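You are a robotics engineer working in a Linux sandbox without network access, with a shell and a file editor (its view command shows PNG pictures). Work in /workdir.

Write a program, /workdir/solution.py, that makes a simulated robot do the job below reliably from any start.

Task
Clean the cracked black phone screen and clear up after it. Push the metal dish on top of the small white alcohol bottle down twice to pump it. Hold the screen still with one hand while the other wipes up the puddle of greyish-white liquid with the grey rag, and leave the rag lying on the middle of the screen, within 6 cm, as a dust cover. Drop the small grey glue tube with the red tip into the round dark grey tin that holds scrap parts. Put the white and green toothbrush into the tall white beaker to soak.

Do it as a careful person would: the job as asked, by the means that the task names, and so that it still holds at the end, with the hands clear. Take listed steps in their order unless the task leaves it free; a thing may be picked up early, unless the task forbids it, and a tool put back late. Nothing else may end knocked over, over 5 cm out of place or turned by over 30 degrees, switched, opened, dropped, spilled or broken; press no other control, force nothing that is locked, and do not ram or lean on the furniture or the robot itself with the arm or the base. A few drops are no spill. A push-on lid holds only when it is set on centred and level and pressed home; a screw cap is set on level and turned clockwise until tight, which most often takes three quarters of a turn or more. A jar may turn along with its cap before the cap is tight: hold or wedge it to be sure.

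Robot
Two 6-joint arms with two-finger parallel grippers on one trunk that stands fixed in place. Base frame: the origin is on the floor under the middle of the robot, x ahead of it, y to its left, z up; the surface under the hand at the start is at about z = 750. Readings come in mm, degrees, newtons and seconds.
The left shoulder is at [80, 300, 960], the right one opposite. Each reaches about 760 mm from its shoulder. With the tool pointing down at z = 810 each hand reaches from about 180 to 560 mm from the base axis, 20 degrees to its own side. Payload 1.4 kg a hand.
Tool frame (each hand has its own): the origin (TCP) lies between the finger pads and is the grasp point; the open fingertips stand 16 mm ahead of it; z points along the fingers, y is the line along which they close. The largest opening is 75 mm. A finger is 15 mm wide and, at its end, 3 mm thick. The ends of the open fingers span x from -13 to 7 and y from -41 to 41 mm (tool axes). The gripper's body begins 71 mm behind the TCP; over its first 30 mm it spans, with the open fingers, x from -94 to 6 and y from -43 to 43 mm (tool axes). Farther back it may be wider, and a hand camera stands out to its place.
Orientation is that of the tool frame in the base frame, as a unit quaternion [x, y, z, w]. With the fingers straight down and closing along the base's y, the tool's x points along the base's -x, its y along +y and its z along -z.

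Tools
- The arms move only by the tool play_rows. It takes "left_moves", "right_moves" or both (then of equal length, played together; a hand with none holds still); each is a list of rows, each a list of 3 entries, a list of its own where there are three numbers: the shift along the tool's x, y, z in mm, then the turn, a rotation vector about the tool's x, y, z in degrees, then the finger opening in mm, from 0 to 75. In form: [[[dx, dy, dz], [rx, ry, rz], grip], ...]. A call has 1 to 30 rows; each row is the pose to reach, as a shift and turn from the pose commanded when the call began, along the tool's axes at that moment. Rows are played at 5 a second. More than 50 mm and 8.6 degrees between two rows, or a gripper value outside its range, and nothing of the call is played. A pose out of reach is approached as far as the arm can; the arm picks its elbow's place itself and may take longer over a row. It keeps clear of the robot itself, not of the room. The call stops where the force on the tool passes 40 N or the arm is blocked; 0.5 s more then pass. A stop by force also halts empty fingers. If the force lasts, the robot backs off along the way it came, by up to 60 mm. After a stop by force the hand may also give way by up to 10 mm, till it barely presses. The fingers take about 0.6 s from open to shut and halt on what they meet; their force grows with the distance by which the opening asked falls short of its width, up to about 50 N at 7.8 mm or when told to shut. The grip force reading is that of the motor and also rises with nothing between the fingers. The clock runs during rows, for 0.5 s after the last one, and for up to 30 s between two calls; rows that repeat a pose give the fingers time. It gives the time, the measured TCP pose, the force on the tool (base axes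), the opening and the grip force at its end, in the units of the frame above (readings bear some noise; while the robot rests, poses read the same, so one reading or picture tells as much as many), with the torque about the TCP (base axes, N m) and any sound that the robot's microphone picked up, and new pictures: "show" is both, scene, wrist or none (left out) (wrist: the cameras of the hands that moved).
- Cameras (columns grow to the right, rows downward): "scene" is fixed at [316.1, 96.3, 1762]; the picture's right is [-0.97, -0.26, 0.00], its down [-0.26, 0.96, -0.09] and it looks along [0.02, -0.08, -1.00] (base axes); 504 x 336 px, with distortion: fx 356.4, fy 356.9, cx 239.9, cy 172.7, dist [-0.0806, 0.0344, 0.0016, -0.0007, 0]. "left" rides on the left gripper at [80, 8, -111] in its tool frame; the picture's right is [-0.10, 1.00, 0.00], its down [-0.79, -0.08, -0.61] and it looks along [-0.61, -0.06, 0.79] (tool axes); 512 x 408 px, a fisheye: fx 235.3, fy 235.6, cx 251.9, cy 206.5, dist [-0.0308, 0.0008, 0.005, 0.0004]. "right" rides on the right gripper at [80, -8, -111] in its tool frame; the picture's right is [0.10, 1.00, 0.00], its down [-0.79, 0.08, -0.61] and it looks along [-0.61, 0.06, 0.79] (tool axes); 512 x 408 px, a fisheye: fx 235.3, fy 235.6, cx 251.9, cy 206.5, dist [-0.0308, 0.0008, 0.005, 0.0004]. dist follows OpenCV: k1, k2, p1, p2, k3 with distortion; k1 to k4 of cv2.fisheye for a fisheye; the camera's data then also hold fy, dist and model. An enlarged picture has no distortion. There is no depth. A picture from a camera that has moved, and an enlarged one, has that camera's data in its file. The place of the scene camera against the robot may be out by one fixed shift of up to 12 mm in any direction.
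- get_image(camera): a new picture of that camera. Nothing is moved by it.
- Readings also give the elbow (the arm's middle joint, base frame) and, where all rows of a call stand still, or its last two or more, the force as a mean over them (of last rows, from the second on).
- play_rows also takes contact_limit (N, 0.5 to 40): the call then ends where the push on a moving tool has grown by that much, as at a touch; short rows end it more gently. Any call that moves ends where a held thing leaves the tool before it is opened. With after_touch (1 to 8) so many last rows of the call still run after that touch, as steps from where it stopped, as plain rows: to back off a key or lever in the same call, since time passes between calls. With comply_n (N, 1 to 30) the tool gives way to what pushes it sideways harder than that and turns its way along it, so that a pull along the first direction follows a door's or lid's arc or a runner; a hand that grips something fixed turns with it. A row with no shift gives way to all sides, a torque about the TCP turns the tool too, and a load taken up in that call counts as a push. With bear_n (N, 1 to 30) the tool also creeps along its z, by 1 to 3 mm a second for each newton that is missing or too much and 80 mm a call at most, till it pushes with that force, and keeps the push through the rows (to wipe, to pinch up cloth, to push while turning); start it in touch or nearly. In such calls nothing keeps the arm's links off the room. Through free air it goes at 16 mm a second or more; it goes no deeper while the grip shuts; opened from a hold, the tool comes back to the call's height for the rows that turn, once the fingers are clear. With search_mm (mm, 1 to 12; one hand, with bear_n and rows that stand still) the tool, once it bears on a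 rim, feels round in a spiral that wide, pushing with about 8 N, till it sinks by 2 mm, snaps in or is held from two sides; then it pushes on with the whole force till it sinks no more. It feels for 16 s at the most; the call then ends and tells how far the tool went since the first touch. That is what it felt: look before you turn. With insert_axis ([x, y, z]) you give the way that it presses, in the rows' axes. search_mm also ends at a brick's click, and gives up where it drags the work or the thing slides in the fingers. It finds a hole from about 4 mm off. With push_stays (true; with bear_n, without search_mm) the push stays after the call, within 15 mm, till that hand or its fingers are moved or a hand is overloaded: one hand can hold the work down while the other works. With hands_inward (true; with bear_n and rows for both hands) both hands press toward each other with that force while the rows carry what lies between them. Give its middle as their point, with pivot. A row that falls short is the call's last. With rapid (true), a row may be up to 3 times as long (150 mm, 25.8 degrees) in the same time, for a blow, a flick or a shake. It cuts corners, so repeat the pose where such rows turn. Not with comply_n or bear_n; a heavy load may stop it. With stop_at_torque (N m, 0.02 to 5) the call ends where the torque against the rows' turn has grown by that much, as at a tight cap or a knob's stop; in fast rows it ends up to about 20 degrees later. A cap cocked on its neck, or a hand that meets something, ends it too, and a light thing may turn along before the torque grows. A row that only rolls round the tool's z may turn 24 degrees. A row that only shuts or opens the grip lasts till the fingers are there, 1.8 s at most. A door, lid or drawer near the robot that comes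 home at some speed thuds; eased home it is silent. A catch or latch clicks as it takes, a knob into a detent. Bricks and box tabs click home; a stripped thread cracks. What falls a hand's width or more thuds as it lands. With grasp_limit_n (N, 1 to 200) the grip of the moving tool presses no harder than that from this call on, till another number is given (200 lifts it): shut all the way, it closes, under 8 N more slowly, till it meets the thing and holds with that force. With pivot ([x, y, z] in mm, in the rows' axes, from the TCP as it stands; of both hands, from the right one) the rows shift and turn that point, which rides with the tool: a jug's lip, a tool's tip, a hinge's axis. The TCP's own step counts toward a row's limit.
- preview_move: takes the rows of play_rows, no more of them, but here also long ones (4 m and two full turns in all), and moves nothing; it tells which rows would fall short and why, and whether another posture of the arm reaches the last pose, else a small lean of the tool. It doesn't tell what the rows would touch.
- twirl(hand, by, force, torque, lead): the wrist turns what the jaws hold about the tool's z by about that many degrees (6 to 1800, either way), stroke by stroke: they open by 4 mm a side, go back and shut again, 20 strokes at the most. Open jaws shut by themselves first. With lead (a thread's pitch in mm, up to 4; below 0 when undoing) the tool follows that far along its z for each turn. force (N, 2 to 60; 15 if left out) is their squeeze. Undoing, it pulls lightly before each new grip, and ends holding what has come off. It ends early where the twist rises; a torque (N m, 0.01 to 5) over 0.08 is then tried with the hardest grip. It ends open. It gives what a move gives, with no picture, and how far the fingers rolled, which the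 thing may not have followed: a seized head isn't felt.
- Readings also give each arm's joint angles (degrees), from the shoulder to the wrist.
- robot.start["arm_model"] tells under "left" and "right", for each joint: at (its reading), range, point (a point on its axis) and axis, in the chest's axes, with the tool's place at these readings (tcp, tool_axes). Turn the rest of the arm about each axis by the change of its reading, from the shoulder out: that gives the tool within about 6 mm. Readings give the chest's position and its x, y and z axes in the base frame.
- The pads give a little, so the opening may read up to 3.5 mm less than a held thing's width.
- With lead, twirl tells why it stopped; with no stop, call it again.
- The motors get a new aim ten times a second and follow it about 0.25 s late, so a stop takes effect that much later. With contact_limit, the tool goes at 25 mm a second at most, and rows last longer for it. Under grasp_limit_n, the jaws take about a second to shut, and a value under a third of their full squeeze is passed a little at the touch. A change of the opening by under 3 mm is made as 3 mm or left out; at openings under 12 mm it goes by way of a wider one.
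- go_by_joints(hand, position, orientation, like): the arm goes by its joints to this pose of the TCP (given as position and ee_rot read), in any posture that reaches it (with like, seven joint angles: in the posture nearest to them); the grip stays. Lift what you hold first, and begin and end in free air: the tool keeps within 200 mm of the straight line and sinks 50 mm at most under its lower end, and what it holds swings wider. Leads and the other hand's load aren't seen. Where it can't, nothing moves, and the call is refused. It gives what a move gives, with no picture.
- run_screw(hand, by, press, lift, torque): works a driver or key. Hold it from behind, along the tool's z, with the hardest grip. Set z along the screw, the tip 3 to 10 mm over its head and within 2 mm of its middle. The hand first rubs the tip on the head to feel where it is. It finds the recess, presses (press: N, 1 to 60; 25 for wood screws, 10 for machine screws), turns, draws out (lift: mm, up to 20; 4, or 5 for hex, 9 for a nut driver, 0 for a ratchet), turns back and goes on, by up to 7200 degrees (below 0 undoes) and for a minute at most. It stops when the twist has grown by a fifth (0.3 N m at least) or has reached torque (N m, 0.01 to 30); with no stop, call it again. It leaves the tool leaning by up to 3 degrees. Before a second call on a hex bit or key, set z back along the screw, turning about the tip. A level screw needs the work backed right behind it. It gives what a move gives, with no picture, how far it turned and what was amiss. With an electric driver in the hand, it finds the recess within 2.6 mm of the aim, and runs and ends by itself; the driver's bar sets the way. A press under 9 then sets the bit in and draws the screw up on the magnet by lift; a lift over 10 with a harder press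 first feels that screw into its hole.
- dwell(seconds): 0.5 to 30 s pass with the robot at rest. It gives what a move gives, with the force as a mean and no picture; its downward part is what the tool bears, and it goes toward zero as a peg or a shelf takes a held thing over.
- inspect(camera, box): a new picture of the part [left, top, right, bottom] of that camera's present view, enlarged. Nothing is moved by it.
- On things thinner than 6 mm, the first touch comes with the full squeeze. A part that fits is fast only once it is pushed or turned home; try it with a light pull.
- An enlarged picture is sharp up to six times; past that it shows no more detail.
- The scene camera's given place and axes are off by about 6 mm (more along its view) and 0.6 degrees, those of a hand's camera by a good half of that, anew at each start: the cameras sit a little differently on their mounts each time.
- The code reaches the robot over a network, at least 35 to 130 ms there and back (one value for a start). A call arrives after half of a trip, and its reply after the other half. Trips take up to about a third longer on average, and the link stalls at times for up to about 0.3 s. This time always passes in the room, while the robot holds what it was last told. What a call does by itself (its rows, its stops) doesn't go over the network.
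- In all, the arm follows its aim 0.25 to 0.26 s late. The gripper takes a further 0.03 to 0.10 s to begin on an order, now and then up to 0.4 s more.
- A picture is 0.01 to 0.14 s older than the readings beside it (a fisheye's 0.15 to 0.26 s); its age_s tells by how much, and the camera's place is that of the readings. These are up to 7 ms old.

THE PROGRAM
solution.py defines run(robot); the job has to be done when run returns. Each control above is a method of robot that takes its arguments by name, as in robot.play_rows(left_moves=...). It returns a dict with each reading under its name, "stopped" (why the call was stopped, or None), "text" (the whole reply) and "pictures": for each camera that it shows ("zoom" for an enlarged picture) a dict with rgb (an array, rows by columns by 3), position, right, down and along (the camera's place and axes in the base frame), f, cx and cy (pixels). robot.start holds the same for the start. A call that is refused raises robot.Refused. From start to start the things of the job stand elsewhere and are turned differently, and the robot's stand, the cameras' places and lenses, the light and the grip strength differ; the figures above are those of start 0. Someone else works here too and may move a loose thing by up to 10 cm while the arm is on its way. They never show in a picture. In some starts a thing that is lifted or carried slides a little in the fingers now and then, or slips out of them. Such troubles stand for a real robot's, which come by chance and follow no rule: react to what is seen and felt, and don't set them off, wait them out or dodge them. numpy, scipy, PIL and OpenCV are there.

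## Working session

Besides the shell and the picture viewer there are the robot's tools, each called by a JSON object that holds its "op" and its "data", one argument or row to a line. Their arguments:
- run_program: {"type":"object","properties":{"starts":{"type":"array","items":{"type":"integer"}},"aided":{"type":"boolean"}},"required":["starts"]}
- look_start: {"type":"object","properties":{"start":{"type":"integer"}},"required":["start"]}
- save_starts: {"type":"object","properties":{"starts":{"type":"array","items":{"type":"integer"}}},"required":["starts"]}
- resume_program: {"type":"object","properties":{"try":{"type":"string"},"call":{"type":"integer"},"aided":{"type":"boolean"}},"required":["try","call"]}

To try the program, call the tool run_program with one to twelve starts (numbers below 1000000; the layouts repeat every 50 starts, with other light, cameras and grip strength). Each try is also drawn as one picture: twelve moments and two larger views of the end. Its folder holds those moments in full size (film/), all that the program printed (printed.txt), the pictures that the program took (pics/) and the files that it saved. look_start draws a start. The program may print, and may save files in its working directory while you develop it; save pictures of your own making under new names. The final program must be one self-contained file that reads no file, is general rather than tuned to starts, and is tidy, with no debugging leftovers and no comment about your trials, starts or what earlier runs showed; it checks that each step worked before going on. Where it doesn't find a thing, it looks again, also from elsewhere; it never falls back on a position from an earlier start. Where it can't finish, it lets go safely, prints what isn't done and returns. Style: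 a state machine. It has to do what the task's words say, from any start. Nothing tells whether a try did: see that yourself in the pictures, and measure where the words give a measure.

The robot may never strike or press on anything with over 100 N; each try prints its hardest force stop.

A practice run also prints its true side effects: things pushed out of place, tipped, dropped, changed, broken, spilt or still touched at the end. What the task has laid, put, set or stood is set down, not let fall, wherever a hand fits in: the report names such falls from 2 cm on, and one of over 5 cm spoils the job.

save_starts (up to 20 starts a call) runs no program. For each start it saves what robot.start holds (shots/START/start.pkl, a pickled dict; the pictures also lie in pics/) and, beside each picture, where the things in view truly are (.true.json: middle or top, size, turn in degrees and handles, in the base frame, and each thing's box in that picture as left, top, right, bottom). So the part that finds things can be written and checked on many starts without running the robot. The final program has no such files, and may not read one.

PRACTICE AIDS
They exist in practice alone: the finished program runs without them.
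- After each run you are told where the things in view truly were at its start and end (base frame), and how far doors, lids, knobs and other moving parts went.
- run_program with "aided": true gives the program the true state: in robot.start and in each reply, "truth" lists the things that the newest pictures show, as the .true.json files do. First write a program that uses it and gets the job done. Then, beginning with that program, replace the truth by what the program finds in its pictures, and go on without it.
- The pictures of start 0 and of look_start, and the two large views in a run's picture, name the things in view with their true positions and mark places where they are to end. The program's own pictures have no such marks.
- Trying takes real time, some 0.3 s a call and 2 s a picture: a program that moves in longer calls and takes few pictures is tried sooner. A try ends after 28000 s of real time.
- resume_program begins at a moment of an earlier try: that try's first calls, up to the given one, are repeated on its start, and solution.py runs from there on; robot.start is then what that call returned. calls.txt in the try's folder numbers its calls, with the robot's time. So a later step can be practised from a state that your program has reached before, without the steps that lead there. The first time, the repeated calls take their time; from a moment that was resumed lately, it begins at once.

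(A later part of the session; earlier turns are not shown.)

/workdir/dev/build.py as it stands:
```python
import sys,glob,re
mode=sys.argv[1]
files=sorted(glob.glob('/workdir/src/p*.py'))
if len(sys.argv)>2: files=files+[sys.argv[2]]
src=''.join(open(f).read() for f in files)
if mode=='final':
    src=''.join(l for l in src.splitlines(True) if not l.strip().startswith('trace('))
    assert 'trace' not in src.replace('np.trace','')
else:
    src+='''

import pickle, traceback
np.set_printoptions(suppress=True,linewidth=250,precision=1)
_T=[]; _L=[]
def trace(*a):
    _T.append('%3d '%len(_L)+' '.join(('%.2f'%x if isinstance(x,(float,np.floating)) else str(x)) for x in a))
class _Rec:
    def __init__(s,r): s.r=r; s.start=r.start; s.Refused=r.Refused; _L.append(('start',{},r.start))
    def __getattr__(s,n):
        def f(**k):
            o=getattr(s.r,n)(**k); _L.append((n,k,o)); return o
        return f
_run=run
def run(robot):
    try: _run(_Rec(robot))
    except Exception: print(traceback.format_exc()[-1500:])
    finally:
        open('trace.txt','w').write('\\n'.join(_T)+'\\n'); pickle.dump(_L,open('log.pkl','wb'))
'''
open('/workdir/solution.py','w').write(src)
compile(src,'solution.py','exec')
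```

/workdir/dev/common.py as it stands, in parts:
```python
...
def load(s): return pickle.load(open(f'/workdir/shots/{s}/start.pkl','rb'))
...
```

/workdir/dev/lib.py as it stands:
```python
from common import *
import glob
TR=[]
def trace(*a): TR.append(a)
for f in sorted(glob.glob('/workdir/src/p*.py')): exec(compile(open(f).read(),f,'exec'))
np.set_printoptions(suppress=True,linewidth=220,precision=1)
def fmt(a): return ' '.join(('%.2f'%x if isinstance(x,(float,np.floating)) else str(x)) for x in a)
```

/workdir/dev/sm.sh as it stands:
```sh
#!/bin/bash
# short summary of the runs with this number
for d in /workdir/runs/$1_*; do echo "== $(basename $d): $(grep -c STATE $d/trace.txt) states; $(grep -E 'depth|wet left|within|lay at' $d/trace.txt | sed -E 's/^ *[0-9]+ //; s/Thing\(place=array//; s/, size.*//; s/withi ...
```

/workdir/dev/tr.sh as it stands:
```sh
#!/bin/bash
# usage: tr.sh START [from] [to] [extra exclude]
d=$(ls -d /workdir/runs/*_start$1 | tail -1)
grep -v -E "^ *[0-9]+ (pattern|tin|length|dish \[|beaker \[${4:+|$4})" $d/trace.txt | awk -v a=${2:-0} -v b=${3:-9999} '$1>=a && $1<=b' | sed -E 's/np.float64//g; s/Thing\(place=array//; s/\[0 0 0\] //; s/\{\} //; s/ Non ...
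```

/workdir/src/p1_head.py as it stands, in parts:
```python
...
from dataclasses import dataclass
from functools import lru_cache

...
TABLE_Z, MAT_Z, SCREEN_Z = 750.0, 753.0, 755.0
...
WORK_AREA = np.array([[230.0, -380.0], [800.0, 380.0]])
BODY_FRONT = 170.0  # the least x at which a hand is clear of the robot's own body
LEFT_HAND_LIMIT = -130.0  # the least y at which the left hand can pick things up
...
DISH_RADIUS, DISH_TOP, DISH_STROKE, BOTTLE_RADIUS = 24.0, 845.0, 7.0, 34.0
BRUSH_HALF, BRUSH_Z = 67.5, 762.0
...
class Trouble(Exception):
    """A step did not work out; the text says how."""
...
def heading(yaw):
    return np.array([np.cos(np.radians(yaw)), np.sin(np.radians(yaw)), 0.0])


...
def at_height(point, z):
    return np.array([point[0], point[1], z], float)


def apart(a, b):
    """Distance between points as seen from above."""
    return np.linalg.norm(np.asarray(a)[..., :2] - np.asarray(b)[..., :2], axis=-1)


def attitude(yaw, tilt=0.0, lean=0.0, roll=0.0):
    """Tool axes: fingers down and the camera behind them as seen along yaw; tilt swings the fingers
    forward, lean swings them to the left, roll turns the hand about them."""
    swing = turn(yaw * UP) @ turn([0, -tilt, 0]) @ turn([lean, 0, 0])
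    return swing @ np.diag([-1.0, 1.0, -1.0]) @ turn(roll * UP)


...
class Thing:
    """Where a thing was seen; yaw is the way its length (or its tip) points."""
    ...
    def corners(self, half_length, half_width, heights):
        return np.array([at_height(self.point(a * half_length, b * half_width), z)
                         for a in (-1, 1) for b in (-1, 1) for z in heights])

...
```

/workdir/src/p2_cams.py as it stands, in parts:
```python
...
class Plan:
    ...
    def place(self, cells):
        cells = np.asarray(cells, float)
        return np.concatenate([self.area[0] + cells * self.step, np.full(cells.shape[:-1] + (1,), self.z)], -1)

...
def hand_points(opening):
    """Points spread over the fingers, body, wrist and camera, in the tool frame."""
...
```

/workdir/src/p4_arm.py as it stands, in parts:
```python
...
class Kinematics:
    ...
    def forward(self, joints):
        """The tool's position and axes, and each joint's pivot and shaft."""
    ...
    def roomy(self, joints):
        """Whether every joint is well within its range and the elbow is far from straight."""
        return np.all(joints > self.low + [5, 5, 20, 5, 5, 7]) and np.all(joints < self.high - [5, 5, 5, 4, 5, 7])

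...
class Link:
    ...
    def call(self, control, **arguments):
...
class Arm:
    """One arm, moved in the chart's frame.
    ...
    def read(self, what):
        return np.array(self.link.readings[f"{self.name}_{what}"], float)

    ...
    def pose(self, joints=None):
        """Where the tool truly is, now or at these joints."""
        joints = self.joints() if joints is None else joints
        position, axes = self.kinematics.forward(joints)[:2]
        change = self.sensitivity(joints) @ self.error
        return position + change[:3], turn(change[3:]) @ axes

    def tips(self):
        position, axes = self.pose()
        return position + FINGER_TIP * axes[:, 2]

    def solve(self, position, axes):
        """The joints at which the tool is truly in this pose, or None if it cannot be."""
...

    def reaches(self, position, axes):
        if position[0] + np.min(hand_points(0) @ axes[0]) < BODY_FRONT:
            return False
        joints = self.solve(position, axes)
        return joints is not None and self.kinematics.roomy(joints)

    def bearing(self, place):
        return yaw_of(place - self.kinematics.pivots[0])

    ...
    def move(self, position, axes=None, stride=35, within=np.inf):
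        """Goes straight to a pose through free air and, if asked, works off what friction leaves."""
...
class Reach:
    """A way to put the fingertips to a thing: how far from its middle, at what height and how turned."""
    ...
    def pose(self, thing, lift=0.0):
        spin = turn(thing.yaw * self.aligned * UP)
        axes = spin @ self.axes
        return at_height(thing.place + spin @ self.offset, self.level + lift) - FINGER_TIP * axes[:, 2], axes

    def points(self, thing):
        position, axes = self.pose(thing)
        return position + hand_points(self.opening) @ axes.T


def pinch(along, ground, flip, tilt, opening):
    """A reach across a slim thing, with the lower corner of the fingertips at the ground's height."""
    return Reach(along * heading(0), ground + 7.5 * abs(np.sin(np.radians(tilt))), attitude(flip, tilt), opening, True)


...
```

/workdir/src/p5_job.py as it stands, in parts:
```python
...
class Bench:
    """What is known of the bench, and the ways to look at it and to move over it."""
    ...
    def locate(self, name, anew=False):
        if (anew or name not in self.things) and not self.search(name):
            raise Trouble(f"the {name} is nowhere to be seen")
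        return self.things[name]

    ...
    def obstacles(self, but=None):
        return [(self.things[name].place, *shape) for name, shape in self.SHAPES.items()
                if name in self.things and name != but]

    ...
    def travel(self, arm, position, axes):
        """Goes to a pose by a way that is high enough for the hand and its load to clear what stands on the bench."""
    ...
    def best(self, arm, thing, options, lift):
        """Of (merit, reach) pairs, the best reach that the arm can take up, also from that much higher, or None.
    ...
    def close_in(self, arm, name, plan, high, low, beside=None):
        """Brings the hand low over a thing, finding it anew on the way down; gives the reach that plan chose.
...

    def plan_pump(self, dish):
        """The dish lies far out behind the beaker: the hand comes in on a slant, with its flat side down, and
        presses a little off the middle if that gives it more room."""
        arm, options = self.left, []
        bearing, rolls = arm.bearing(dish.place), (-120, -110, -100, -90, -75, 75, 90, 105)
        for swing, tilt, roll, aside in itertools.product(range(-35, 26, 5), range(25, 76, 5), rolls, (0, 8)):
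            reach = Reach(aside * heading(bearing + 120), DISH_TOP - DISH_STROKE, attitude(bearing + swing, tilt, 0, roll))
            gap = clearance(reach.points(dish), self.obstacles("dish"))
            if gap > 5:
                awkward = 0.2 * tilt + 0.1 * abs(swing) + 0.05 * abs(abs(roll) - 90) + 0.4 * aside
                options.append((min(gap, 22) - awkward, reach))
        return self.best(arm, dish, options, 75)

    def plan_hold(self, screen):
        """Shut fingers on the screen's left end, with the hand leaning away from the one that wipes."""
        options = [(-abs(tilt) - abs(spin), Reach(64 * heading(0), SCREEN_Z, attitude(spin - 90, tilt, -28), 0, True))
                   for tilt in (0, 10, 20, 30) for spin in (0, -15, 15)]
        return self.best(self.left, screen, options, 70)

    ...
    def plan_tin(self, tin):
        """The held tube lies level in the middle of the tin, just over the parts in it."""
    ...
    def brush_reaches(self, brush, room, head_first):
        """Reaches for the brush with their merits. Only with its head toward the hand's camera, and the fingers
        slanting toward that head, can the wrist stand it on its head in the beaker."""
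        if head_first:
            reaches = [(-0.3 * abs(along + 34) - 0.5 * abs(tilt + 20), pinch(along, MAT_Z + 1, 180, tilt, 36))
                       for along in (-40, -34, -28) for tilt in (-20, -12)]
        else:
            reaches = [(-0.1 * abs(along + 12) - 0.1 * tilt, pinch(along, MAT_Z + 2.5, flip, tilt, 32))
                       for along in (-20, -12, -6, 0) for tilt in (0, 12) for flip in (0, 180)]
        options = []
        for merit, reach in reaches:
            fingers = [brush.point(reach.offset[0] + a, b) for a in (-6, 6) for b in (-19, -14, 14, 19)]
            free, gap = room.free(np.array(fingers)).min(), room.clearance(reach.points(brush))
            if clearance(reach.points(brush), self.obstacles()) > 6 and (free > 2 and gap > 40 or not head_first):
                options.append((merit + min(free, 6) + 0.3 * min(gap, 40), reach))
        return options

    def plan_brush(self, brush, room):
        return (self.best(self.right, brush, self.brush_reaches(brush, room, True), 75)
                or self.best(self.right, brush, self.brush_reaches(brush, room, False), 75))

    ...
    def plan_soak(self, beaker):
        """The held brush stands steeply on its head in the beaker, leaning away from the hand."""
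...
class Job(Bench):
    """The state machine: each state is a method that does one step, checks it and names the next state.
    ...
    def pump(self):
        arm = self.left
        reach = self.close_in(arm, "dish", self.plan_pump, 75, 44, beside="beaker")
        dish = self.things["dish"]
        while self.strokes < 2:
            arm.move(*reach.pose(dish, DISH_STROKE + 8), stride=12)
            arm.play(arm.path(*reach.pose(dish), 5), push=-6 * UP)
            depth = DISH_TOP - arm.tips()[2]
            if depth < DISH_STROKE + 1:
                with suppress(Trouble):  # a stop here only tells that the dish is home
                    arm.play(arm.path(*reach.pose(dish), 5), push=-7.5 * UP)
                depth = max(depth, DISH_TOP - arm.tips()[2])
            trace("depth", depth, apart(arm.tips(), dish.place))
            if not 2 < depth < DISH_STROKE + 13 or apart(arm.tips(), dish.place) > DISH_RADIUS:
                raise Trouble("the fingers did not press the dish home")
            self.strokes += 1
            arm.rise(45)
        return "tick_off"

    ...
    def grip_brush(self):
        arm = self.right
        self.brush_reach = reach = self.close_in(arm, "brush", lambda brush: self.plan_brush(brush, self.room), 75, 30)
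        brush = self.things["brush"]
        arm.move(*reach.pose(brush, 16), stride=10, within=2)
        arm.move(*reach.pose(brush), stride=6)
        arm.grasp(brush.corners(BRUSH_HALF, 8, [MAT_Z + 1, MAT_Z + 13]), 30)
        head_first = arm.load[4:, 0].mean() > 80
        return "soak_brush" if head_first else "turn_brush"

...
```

```bash
cd /workdir/dev; ls /workdir/runs | tail -2; ./sm.sh 018; ./tr.sh 66 63 125 'learn|travel' | head -50
```

```text
017_start66
018_start66
== 018_start66: 15 states; depth 9 4;depth 10 5;wet left 290;wet left 12;wet left 0;
 63 play right 8 tips [267.5 -95.2 813.9] miss [-3.2 -5.4 -0.9] F [-1.3 -0.3 -3.6] w 9.80 t126.70
 65 wet left 290
 65 STATE wipe
 66 play right 9 tips [300.1 39.3 784.1] miss [-0.3 -1.9 1.2] F [-3.2 -4.1 0.8] w 9.80 t148.10
 67 play right 6 tips [299. 39.6 761.5] miss [-1.5 -1.6 -1.4] F [-0.6 -0.7 2.] w 9.80 t149.90
 68 play right 4 {'bear_n': 2} tips [298.8 40. 760.4] miss [-0.2 0.4 -1.1] F [-1. -1.6 5.] w 9.80 t151.20
 69 play right 28 {'bear_n': 2} tips [303.5 18.8 759.9] miss [2.5 -21.2 0.1] F [-1.7 -7.1 8.] w 9.80 t157.50
 70 play right 5 tips [301.2 36.3 781.4] miss [-2. 16.5 -10.9] F [0.1 -1. -1.6] w 9.80 t159.10
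 71 play right 3 tips [281.2 42.9 783.7] miss [-5.4 1. 0.7] F [3.8 2.8 -2.4] w 9.80 t160.20
 72 play right 6 tips [283.5 41.7 763.2] miss [-3.2 -0.2 0.3] F [2. 2.7 0.3] w 9.80 t162.00
 73 play right 4 {'bear_n': 2} tips [283.5 42.4 760.7] miss [-0. 0.7 -2.5] F [-0.4 -0.1 4.5] w 9.80 t163.40
 74 play right 28 {'bear_n': 2} tips [288.6 28. 760.3] miss [1.3 -13.2 -0.] F [-4.1 -8.2 5.] w 9.80 t169.80
 75 play right 5 tips [287.2 40.2 785.2] miss [-1.2 11.4 -7.5] F [0.5 1.1 -4.5] w 9.80 t171.30
 76 play right 3 tips [268.6 45.2 783.1] miss [-4.5 2.6 0.1] F [2.6 1.3 -1.9] w 9.80 t172.50
 77 play right 6 tips [270.2 44.2 763.2] miss [-3. 1.6 0.3] F [-0.4 0.8 1.9] w 9.80 t174.30
 78 play right 4 {'bear_n': 2} tips [270. 44.7 760.5] miss [-0.2 0.5 -2.8] F [-0.2 -0.7 5.3] w 9.80 t175.60
 79 play right 28 {'bear_n': 2} tips [273.3 33.6 760.5] miss [-0.1 -8.4 0.4] F [-3.2 -4.6 4.5] w 9.80 t181.90
 80 play right 5 tips [273.5 43.5 785.9] miss [0.3 9.3 -6.9] F [-1.2 -2. -1.7] w 9.80 t183.40
 81 play right 3 tips [256.3 44.4 782.] miss [-3.3 1.2 -1.] F [2.3 3.4 -2.] w 9.80 t184.60
 82 play right 6 tips [257.3 43.3 763.9] miss [-2.4 0. 1.] F [-0.5 0. 3.1] w 9.80 t186.40
 83 play right 4 {'bear_n': 2} tips [257.5 43.9 760.6] miss [0.2 0.6 -3.4] F [-2.2 -0.9 4.5] w 9.80 t187.80
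 84 play right 28 {'bear_n': 2} tips [258.6 29.5 760.4] miss [-1.4 -13. 0.3] F [-2.1 -6.7 5.1] w 9.80 t194.00
 85 play right 5 tips [258.1 38.9 784.6] miss [-0.3 8.9 -8.1] F [1. 0.3 -2.3] w 9.80 t195.60
 86 play right 12 tips [265.8 -89.6 812.9] miss [-4.9 -0.1 -2.] F [4.5 3.6 -1.9] w 9.80 t198.50
 88 wet left 12
 88 STATE wipe
 89 play right 5 tips [282.8 -46. 781.1] miss [-5.2 0.3 -1.8] F [-4.9 -4.8 1.] w 9.80 t201.10
 90 play right 6 tips [285.6 -46.2 761.9] miss [-2.5 0.1 -1.1] F [-0.3 -0.2 2.4] w 9.80 t202.90
 91 play right 4 {'bear_n': 2} tips [286.2 -45.6 758.4] miss [0.6 0.5 -3.5] F [-1.1 -0.9 5.2] w 9.80 t204.30
 92 play right 28 {'bear_n': 2} tips [297.1 -15.7 758.1] miss [9.1 28.5 -1.3] F [-0.3 4.3 4.7] w 9.40 t210.50
 93 play right 5 tips [290.6 -36.7 771.8] miss [-6.7 -19.5 -17.5] F [-0.3 -0.7 -2.5] w 9.40 t212.10
 94 play right 3 tips [286.2 -51.2 782.8] miss [0.1 -4.8 -0.1] F [-0.2 1.1 -0.5] w 9.40 t213.20
 95 play right 6 tips [284.2 -48.8 762.3] miss [-1.7 -2.4 -0.6] F [3.4 1.2 0.6] w 9.40 t215.00
 96 play right 4 {'bear_n': 2} tips [284.1 -48.5 758.2] miss [-0.1 0.2 -4.1] F [-2.1 -1.3 5.5] w 9.40 t216.40
 97 play right 28 {'bear_n': 2} tips [296.6 -22.7 758.2] miss [10.6 21.8 -0.8] F [2.5 5.1 3.2] w 9.40 t222.60
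 98 play right 5 tips [289.2 -42.6 772.8] miss [-7.5 -18.5 -16.6] F [2.2 1.7 -4.] w 9.40 t224.20
 99 play right 5 tips [271.2 -93.6 815.6] miss [0.3 -4. 0.7] F [3. 1.9 -1.8] w 9.40 t225.80
101 wet left 0
101 STATE lay_rag
102 play right 10 tips [274.9 18.3 789.1] miss [-1.5 -3.9 -0.8] F [-4.2 -3.1 0.4] w 9.40 t229.60
103 play right 7 tips [274.1 19.5 761.3] miss [-2.4 -2.8 -0.6] F [1.9 -0.6 2.5] w 9.40 t231.50
104 play right 4 tips [275.8 28.2 763.4] miss [1.9 8.2 1.8] F [0.3 0.8 2.1] w 44.40 t233.10
105 play right 8 tips [274.1 23.4 829.7] miss [-1.8 -4.4 -3.5] F [-0.1 -0.9 -2.5] w 44.40 t235.30
107 play right 30 tips [306.1 -320.6 1071.2] miss [-2.8 1.1 6.5] F [-1.3 1.9 -3.] w 44.40 t242.70
108 play right 2 tips [309.3 -324.9 1068.] miss [0.3 0.2 1.2] F [-2.6 1.9 -4.7] w 44.40 t243.70
109 play left 4 tips [278. 80.9 757.4] miss [-0.3 -1.4 1.7] F [-2.1 2. 2.1] w 0.00 t245.10
110 play left 7 tips [281.2 80.1 812.1] miss [3.1 -1. -0.2] F [-0.1 1.7 -2.6] w 0.00 t247.10
110 spot rag ([253. , 8.9, 768.]), yaw=(51.8), size=((84.4), (49.6)))
110 STATE tick_off
110 STATE choose
```

```bash
cd /workdir/dev; python3 - <<'EOF'
p='/workdir/src/p4_arm.py'; s=open(p).read()
old=s[s.index('    def reaches('):s.index('    def bearing(')]
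new='''    def reaches(self, position, axes):
        joints = self.solve(position, axes)
        if joints is None or not self.kinematics.roomy(joints):
            return False
        position, axes = self.kinematics.forward(joints)[:2]
        return position[0] + np.min(hand_points(0) @ axes[0]) > BODY_FRONT

'''
open(p,'w').write(s.replace(old,new))
p='/workdir/src/p1_head.py'; s=open(p).read()
open(p,'w').write(s.replace('BODY_FRONT = 170.0','BODY_FRONT = 160.0'))
EOF
ls /workdir/shots | sort -n | tr '\n' ' '; echo
cat > cover.py <<'EOF'
from lib import *
import lib,time
lib.trace=lambda *a:None
class R:
    class Refused(Exception): pass
    start=load(0)
job=Job(R())
class Open:
    def free(s,p): return np.full(p.shape[:-1],20.)
    def clearance(s,p): return 99.
def nominal(dx,dy):
    d=np.array([dx,dy,0.])
    return {'dish':Thing(np.array([675,25,845.])+d),'beaker':Thing(np.array([565,20,866.])+d),'screen':Thing(np.array([347,-87,755.])+d,87),'rag':Thing(np.array([333,-199,768.])+d,-175),'brush':Thing(np.array([458,-224,762.])+d,45),'tin':Thing(np.array([400,185,785.])+d),'tube':Thing(np.array([350,110,754.])+d,30)}
def soak(b):
    br=Thing(np.array([350,-200,762.]),270); r=pinch(-34,MAT_Z+1,180,-20,36); p,a=r.pose(br)
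    job.right.load=(br.corners(BRUSH_HALF,8,[MAT_Z+1,MAT_Z+13])-p)@a
    return job.plan_soak(b)
def tin(t):
    tb=Thing(np.array([350,110,754.]),30); r=pinch(-8,TABLE_Z,0,0,30); p,a=r.pose(tb)
    job.left.load=(tb.corners(28,4,[750,757.5])-p)@a; job.left.taken_at=(p,a,30)
    return job.plan_tin(t)
P={'dish':job.plan_pump,'beaker':soak,'screen':job.plan_hold,'rag':job.plan_rag,'brush':lambda b:job.plan_brush(b,Open()),'tin':tin,'tube':job.plan_tube}
import sys
for name in sys.argv[1:]:
    for dx,dy in ((-50,0),(50,0),(-50,100),(50,100)):
        out=''
        for rad in (50,100):
            for ang in range(0,360,45):
                job.things=nominal(dx,dy); t=job.things[name]; t.place=t.place+rad*heading(ang)
                others=[(job.things[k].place,job.SHAPES[k][0]) for k in job.SHAPES if k!=name]
                if t.place[0]<265 or any(apart(t.place,p)<r+(job.SHAPES.get(name,(20,))[0]) for p,r in others): out+='.'; continue
                out+='Y' if P[name](t) else 'n'
            out+=' '
        print(name,dx,dy,out,flush=True)
EOF
(time python3 cover.py screen rag brush tin tube beaker) 2>&1 & (timeout 550 python3 cover.py dish > dish.txt); wait; cat dish.txt
```

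```text
0 1 2 3 4 5 6 7 8 9 10 11 12 13 14 15 16 17 18 19 20 21 22 23 24 25 26 27 28 29 
screen -50 0 YYY...YY YYY....Y 
screen 50 0 YYYYYYYY YYYYYY.Y 
screen -50 100 YYY...YY YYY....Y 
screen 50 100 YYYYYYYY YYYYYY.Y 
rag -50 0 YYY...YY YYY...YY 
rag 50 0 YYYYYYYY YYYYYYYY 
rag -50 100 YYY...YY YYY...YY 
rag 50 100 YYYYYYYY YYYYYYYY 
brush -50 0 YYYYYYYY YYYY.YYY 
brush 50 0 YYYYYYYY nnYY.YYY 
brush -50 100 YYYYYYYY YYYY.YYY 
brush 50 100 YYYYYYYY nnYY.YYY 
tin -50 0 YYYYYYYY YYYY.YYY 
tin 50 0 YYYYYYYY YYYYYYYY 
tin -50 100 YYYYYYYY YYYY.YYY 
tin 50 100 YYYYYYYY YYYYYYYY 
tube -50 0 Y.....YY Y.....YY 
tube 50 0 Y..YYYYY Y..YYYYY 
tube -50 100 Y.....YY Y.....YY 
tube 50 100 Y..YYYYY Y..YYYYY 
beaker -50 0 ..YYYYYY ..YYYYYY 
beaker 50 0 ..YYYYYY ..YYYYYY 
beaker -50 100 ..YYYYYY ..YYYYYY 
beaker 50 100 ..YYYYYY ..nYYYYY 

real	0m11.397s
user	0m10.203s
sys	0m0.151s
dish -50 0 YYYY..YY YYYY..YY 
dish 50 0 nYYY..nn nYYY..nn 
dish -50 100 YYYY..YY YYYY..YY 
dish 50 100 YYYY..nn nYYY..Yn 
```

```bash
cd /workdir/dev; ls -ld --time-style=full-iso /workdir/runs/01[5-8]* | awk '{print $7,$9}'; ls -l --time-style=full-iso /workdir/runs/018_start66 | awk '{print $7,$9}'; python3 - <<'EOF'
p='/workdir/src/p5_job.py'; s=open(p).read()
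old=s[s.index('    def plan_pump('):s.index('    def plan_hold(')]
new='''    def plan_pump(self, arm, dish):
        """The dish lies far out behind the beaker: the hand comes in on a slant, with its flat side down, and
        presses a little off the middle if that gives it more room."""
        bearing, rolls, options = arm.bearing(dish.place), (-120, -110, -100, -90, -75, 75, 90, 105), []
        for swing, tilt, roll, aside in itertools.product(range(-35, 26, 5), range(25, 76, 5), rolls, (0, 8)):
            axes = attitude(bearing + swing * arm.side, tilt, 0, roll * arm.side)
            reach = Reach(aside * heading(bearing + 120 * arm.side), DISH_TOP - DISH_STROKE, axes)
            gap = clearance(reach.points(dish), self.obstacles("dish"))
            if gap > 5:
                awkward = 0.2 * tilt + 0.1 * abs(swing) + 0.05 * abs(abs(roll) - 90) + 0.4 * aside
                options.append((min(gap, 22) - awkward, reach))
        return self.best(arm, dish, options, 75)

'''
s=s.replace(old,new)
s=s.replace('''        arm = self.left
        reach = self.close_in(arm, "dish", self.plan_pump, 75, 44, beside="beaker")
''','''        arm = self.left if self.plan_pump(self.left, self.locate("dish")) else self.right
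        reach = self.close_in(arm, "dish", partial(self.plan_pump, arm), 75, 44, beside="beaker")
''')
s=s.replace('for tilt in (0, 12) for flip in (0, 180)]','for tilt in (0, 12, 24) for flip in (0, 180)]')
s=s.replace('lambda brush: self.plan_brush(brush, self.room)','partial(self.plan_brush, room=self.room)')
open(p,'w').write(s)
p='/workdir/src/p1_head.py'; s=open(p).read()
open(p,'w').write(s.replace('import lru_cache','import lru_cache, partial'))
EOF
sed -i "s/'dish':job.plan_pump/'dish':lambda d:job.plan_pump(job.left,d) or job.plan_pump(job.right,d)/" cover.py; (python3 cover.py brush &  time python3 cover.py dish; wait)
```

```text
03:45:50.011565317 /workdir/runs/015_start56
03:46:44.271567606 /workdir/runs/015_start58
03:45:42.679565008 /workdir/runs/015_start61
03:45:44.211565073 /workdir/runs/015_start64
03:45:52.691565430 /workdir/runs/015_start66
03:46:35.435567233 /workdir/runs/015_start67
04:15:42.611640926 /workdir/runs/016_start22
04:14:19.827637434 /workdir/runs/016_start5
04:17:47.059646175 /workdir/runs/016_start56
04:14:59.915639125 /workdir/runs/016_start58
04:35:58.735692220 /workdir/runs/016_start66
04:14:43.591638437 /workdir/runs/016_start67
05:02:57.299760489 /workdir/runs/017_start66
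05:38:11.167849648 /workdir/runs/018_start66
 
00:00:00.000000000 calls.txt
05:38:11.147849647 film
00:00:00.000000000 film.png
05:37:44.423848520 log.pkl
05:37:24.785458613 pics
05:37:44.411848519 printed.txt
05:04:29.688068805 solution.py
05:37:44.417019435 trace.txt
brush -50 0 YYYYYYYY YYYY.YYY 
brush 50 0 YYYYYYYY YYYY.YYY 
brush -50 100 YYYYYYYY YYYY.YYY 
brush 50 100 YYYYYYYY YYYY.YYY 
dish -50 0 YYYY..YY YYYY..YY 
dish 50 0 nYYY..YY nYYY..YY 
dish -50 100 YYYY..YY YYYY..YY 
dish 50 100 YYYY..Yn nYYY..Yn 
real	4m32.328s
user	4m36.760s
sys	0m0.159s
```

```bash
cd /workdir/dev; cat > mkinj.py <<'EOF'
from common import *
import sys
PLAN=eval(open(sys.argv[1]).read())
keys={tuple(np.round(load(s)['pictures']['scene']['position'],0).tolist()):v for s,v in PLAN.items()}
open('_inj.py','w').write('''

_KEYS=%r
_INJ={}
def _pick(robot):
    p=np.array(robot.start['pictures']['scene']['position'])
    for k,v in _KEYS.items():
        if np.abs(p-k).max()<1: _INJ.update(v)
    trace('INJECTIONS',_INJ)
def _drop(arm):
    trace('INJECT drop',arm.name,arm.tips())
    arm.link.call('play_rows',**{arm.name+'_moves':[[[0,0,0],[0,0,0],60.0]]*5})
    arm.link.call('play_rows',**{arm.name+'_moves':[[[0,0,0],[0,0,0],0.0]]*6})
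    raise Trouble('injected slip')
_init=Job.__init__
def _i(self,robot): _pick(robot); _init(self,robot)
Job.__init__=_i
_ci=Bench.close_in
def _c(self,arm,name,plan,high,low,beside=None):
    v=_INJ.pop('move '+name,None)
    if v is not None:
        t=self.locate(name); self.things[name]=Thing(t.place+[v[0],v[1],0],t.yaw+v[2],t.size); trace('INJECT move',name,v)
    v=_INJ.pop('drop at '+name,None)
    if v is not None:
        here,axes=arm.pose(); p,a=plan(self.locate(name)).pose(self.things[name],high)
        self.travel(arm,at_height(here+(p-here)*v[0],v[1]),axes); _drop(arm)
    return _ci(self,arm,name,plan,high,low,beside)
Bench.close_in=_c
_g=Arm.grasp
def _gr(self,points,force):
    key={15:'tube',30:'brush',200:'rag'}[force]
    first=key=='brush' and abs(self.grip-32)<1
    v=None if first else _INJ.pop('slide '+key,None)
    if v is not None:
        p,a=self.pose(); d=a[:,0]*[1,1,0]; d=d/np.linalg.norm(d)*v
        self.move(p+d,a,stride=6,within=2); points=points+d; trace('INJECT slide',key,v)
    _g(self,points,force)
    if _INJ.pop('drop lifted '+key,None): _drop(self)
Arm.grasp=_gr
_s=Job.scrub
def _sc(self,*a):
    _s(self,*a)
    if _INJ.pop('drop wiping',None): _drop(self.right)
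Job.scrub=_sc
'''%keys)
EOF
cat > plan1.txt <<'EOF'
{7:{'move rag':(70,-60,0),'drop at tin':(0.5,830),'slide brush':14},
 8:{'move screen':(50,-60,0),'move tube':(70,-60,0),'drop at beaker':(0.5,900)},
 11:{'move dish':(-20,90,0),'move tin':(-30,90,0),'drop lifted brush':1},
 14:{'drop wiping':1,'slide tube':12,'move brush':(-60,-70,0)},
 16:{'drop lifted rag':1,'drop lifted tube':1,'move beaker':(-70,-70,0)},
 17:{'move dish':(-60,-75,0),'slide rag':18,'slide tube':-10,'slide brush':-14},
 18:{'move screen':(30,70,0),'move tin':(20,-90,0),'drop at beaker':(0.25,850)},
 19:{'move rag':(20,90,0),'move tube':(0,95,0),'move beaker':(-40,80,0)}}
EOF
python3 mkinj.py plan1.txt && python3 build.py dev _inj.py
```

```text
(no output)
```

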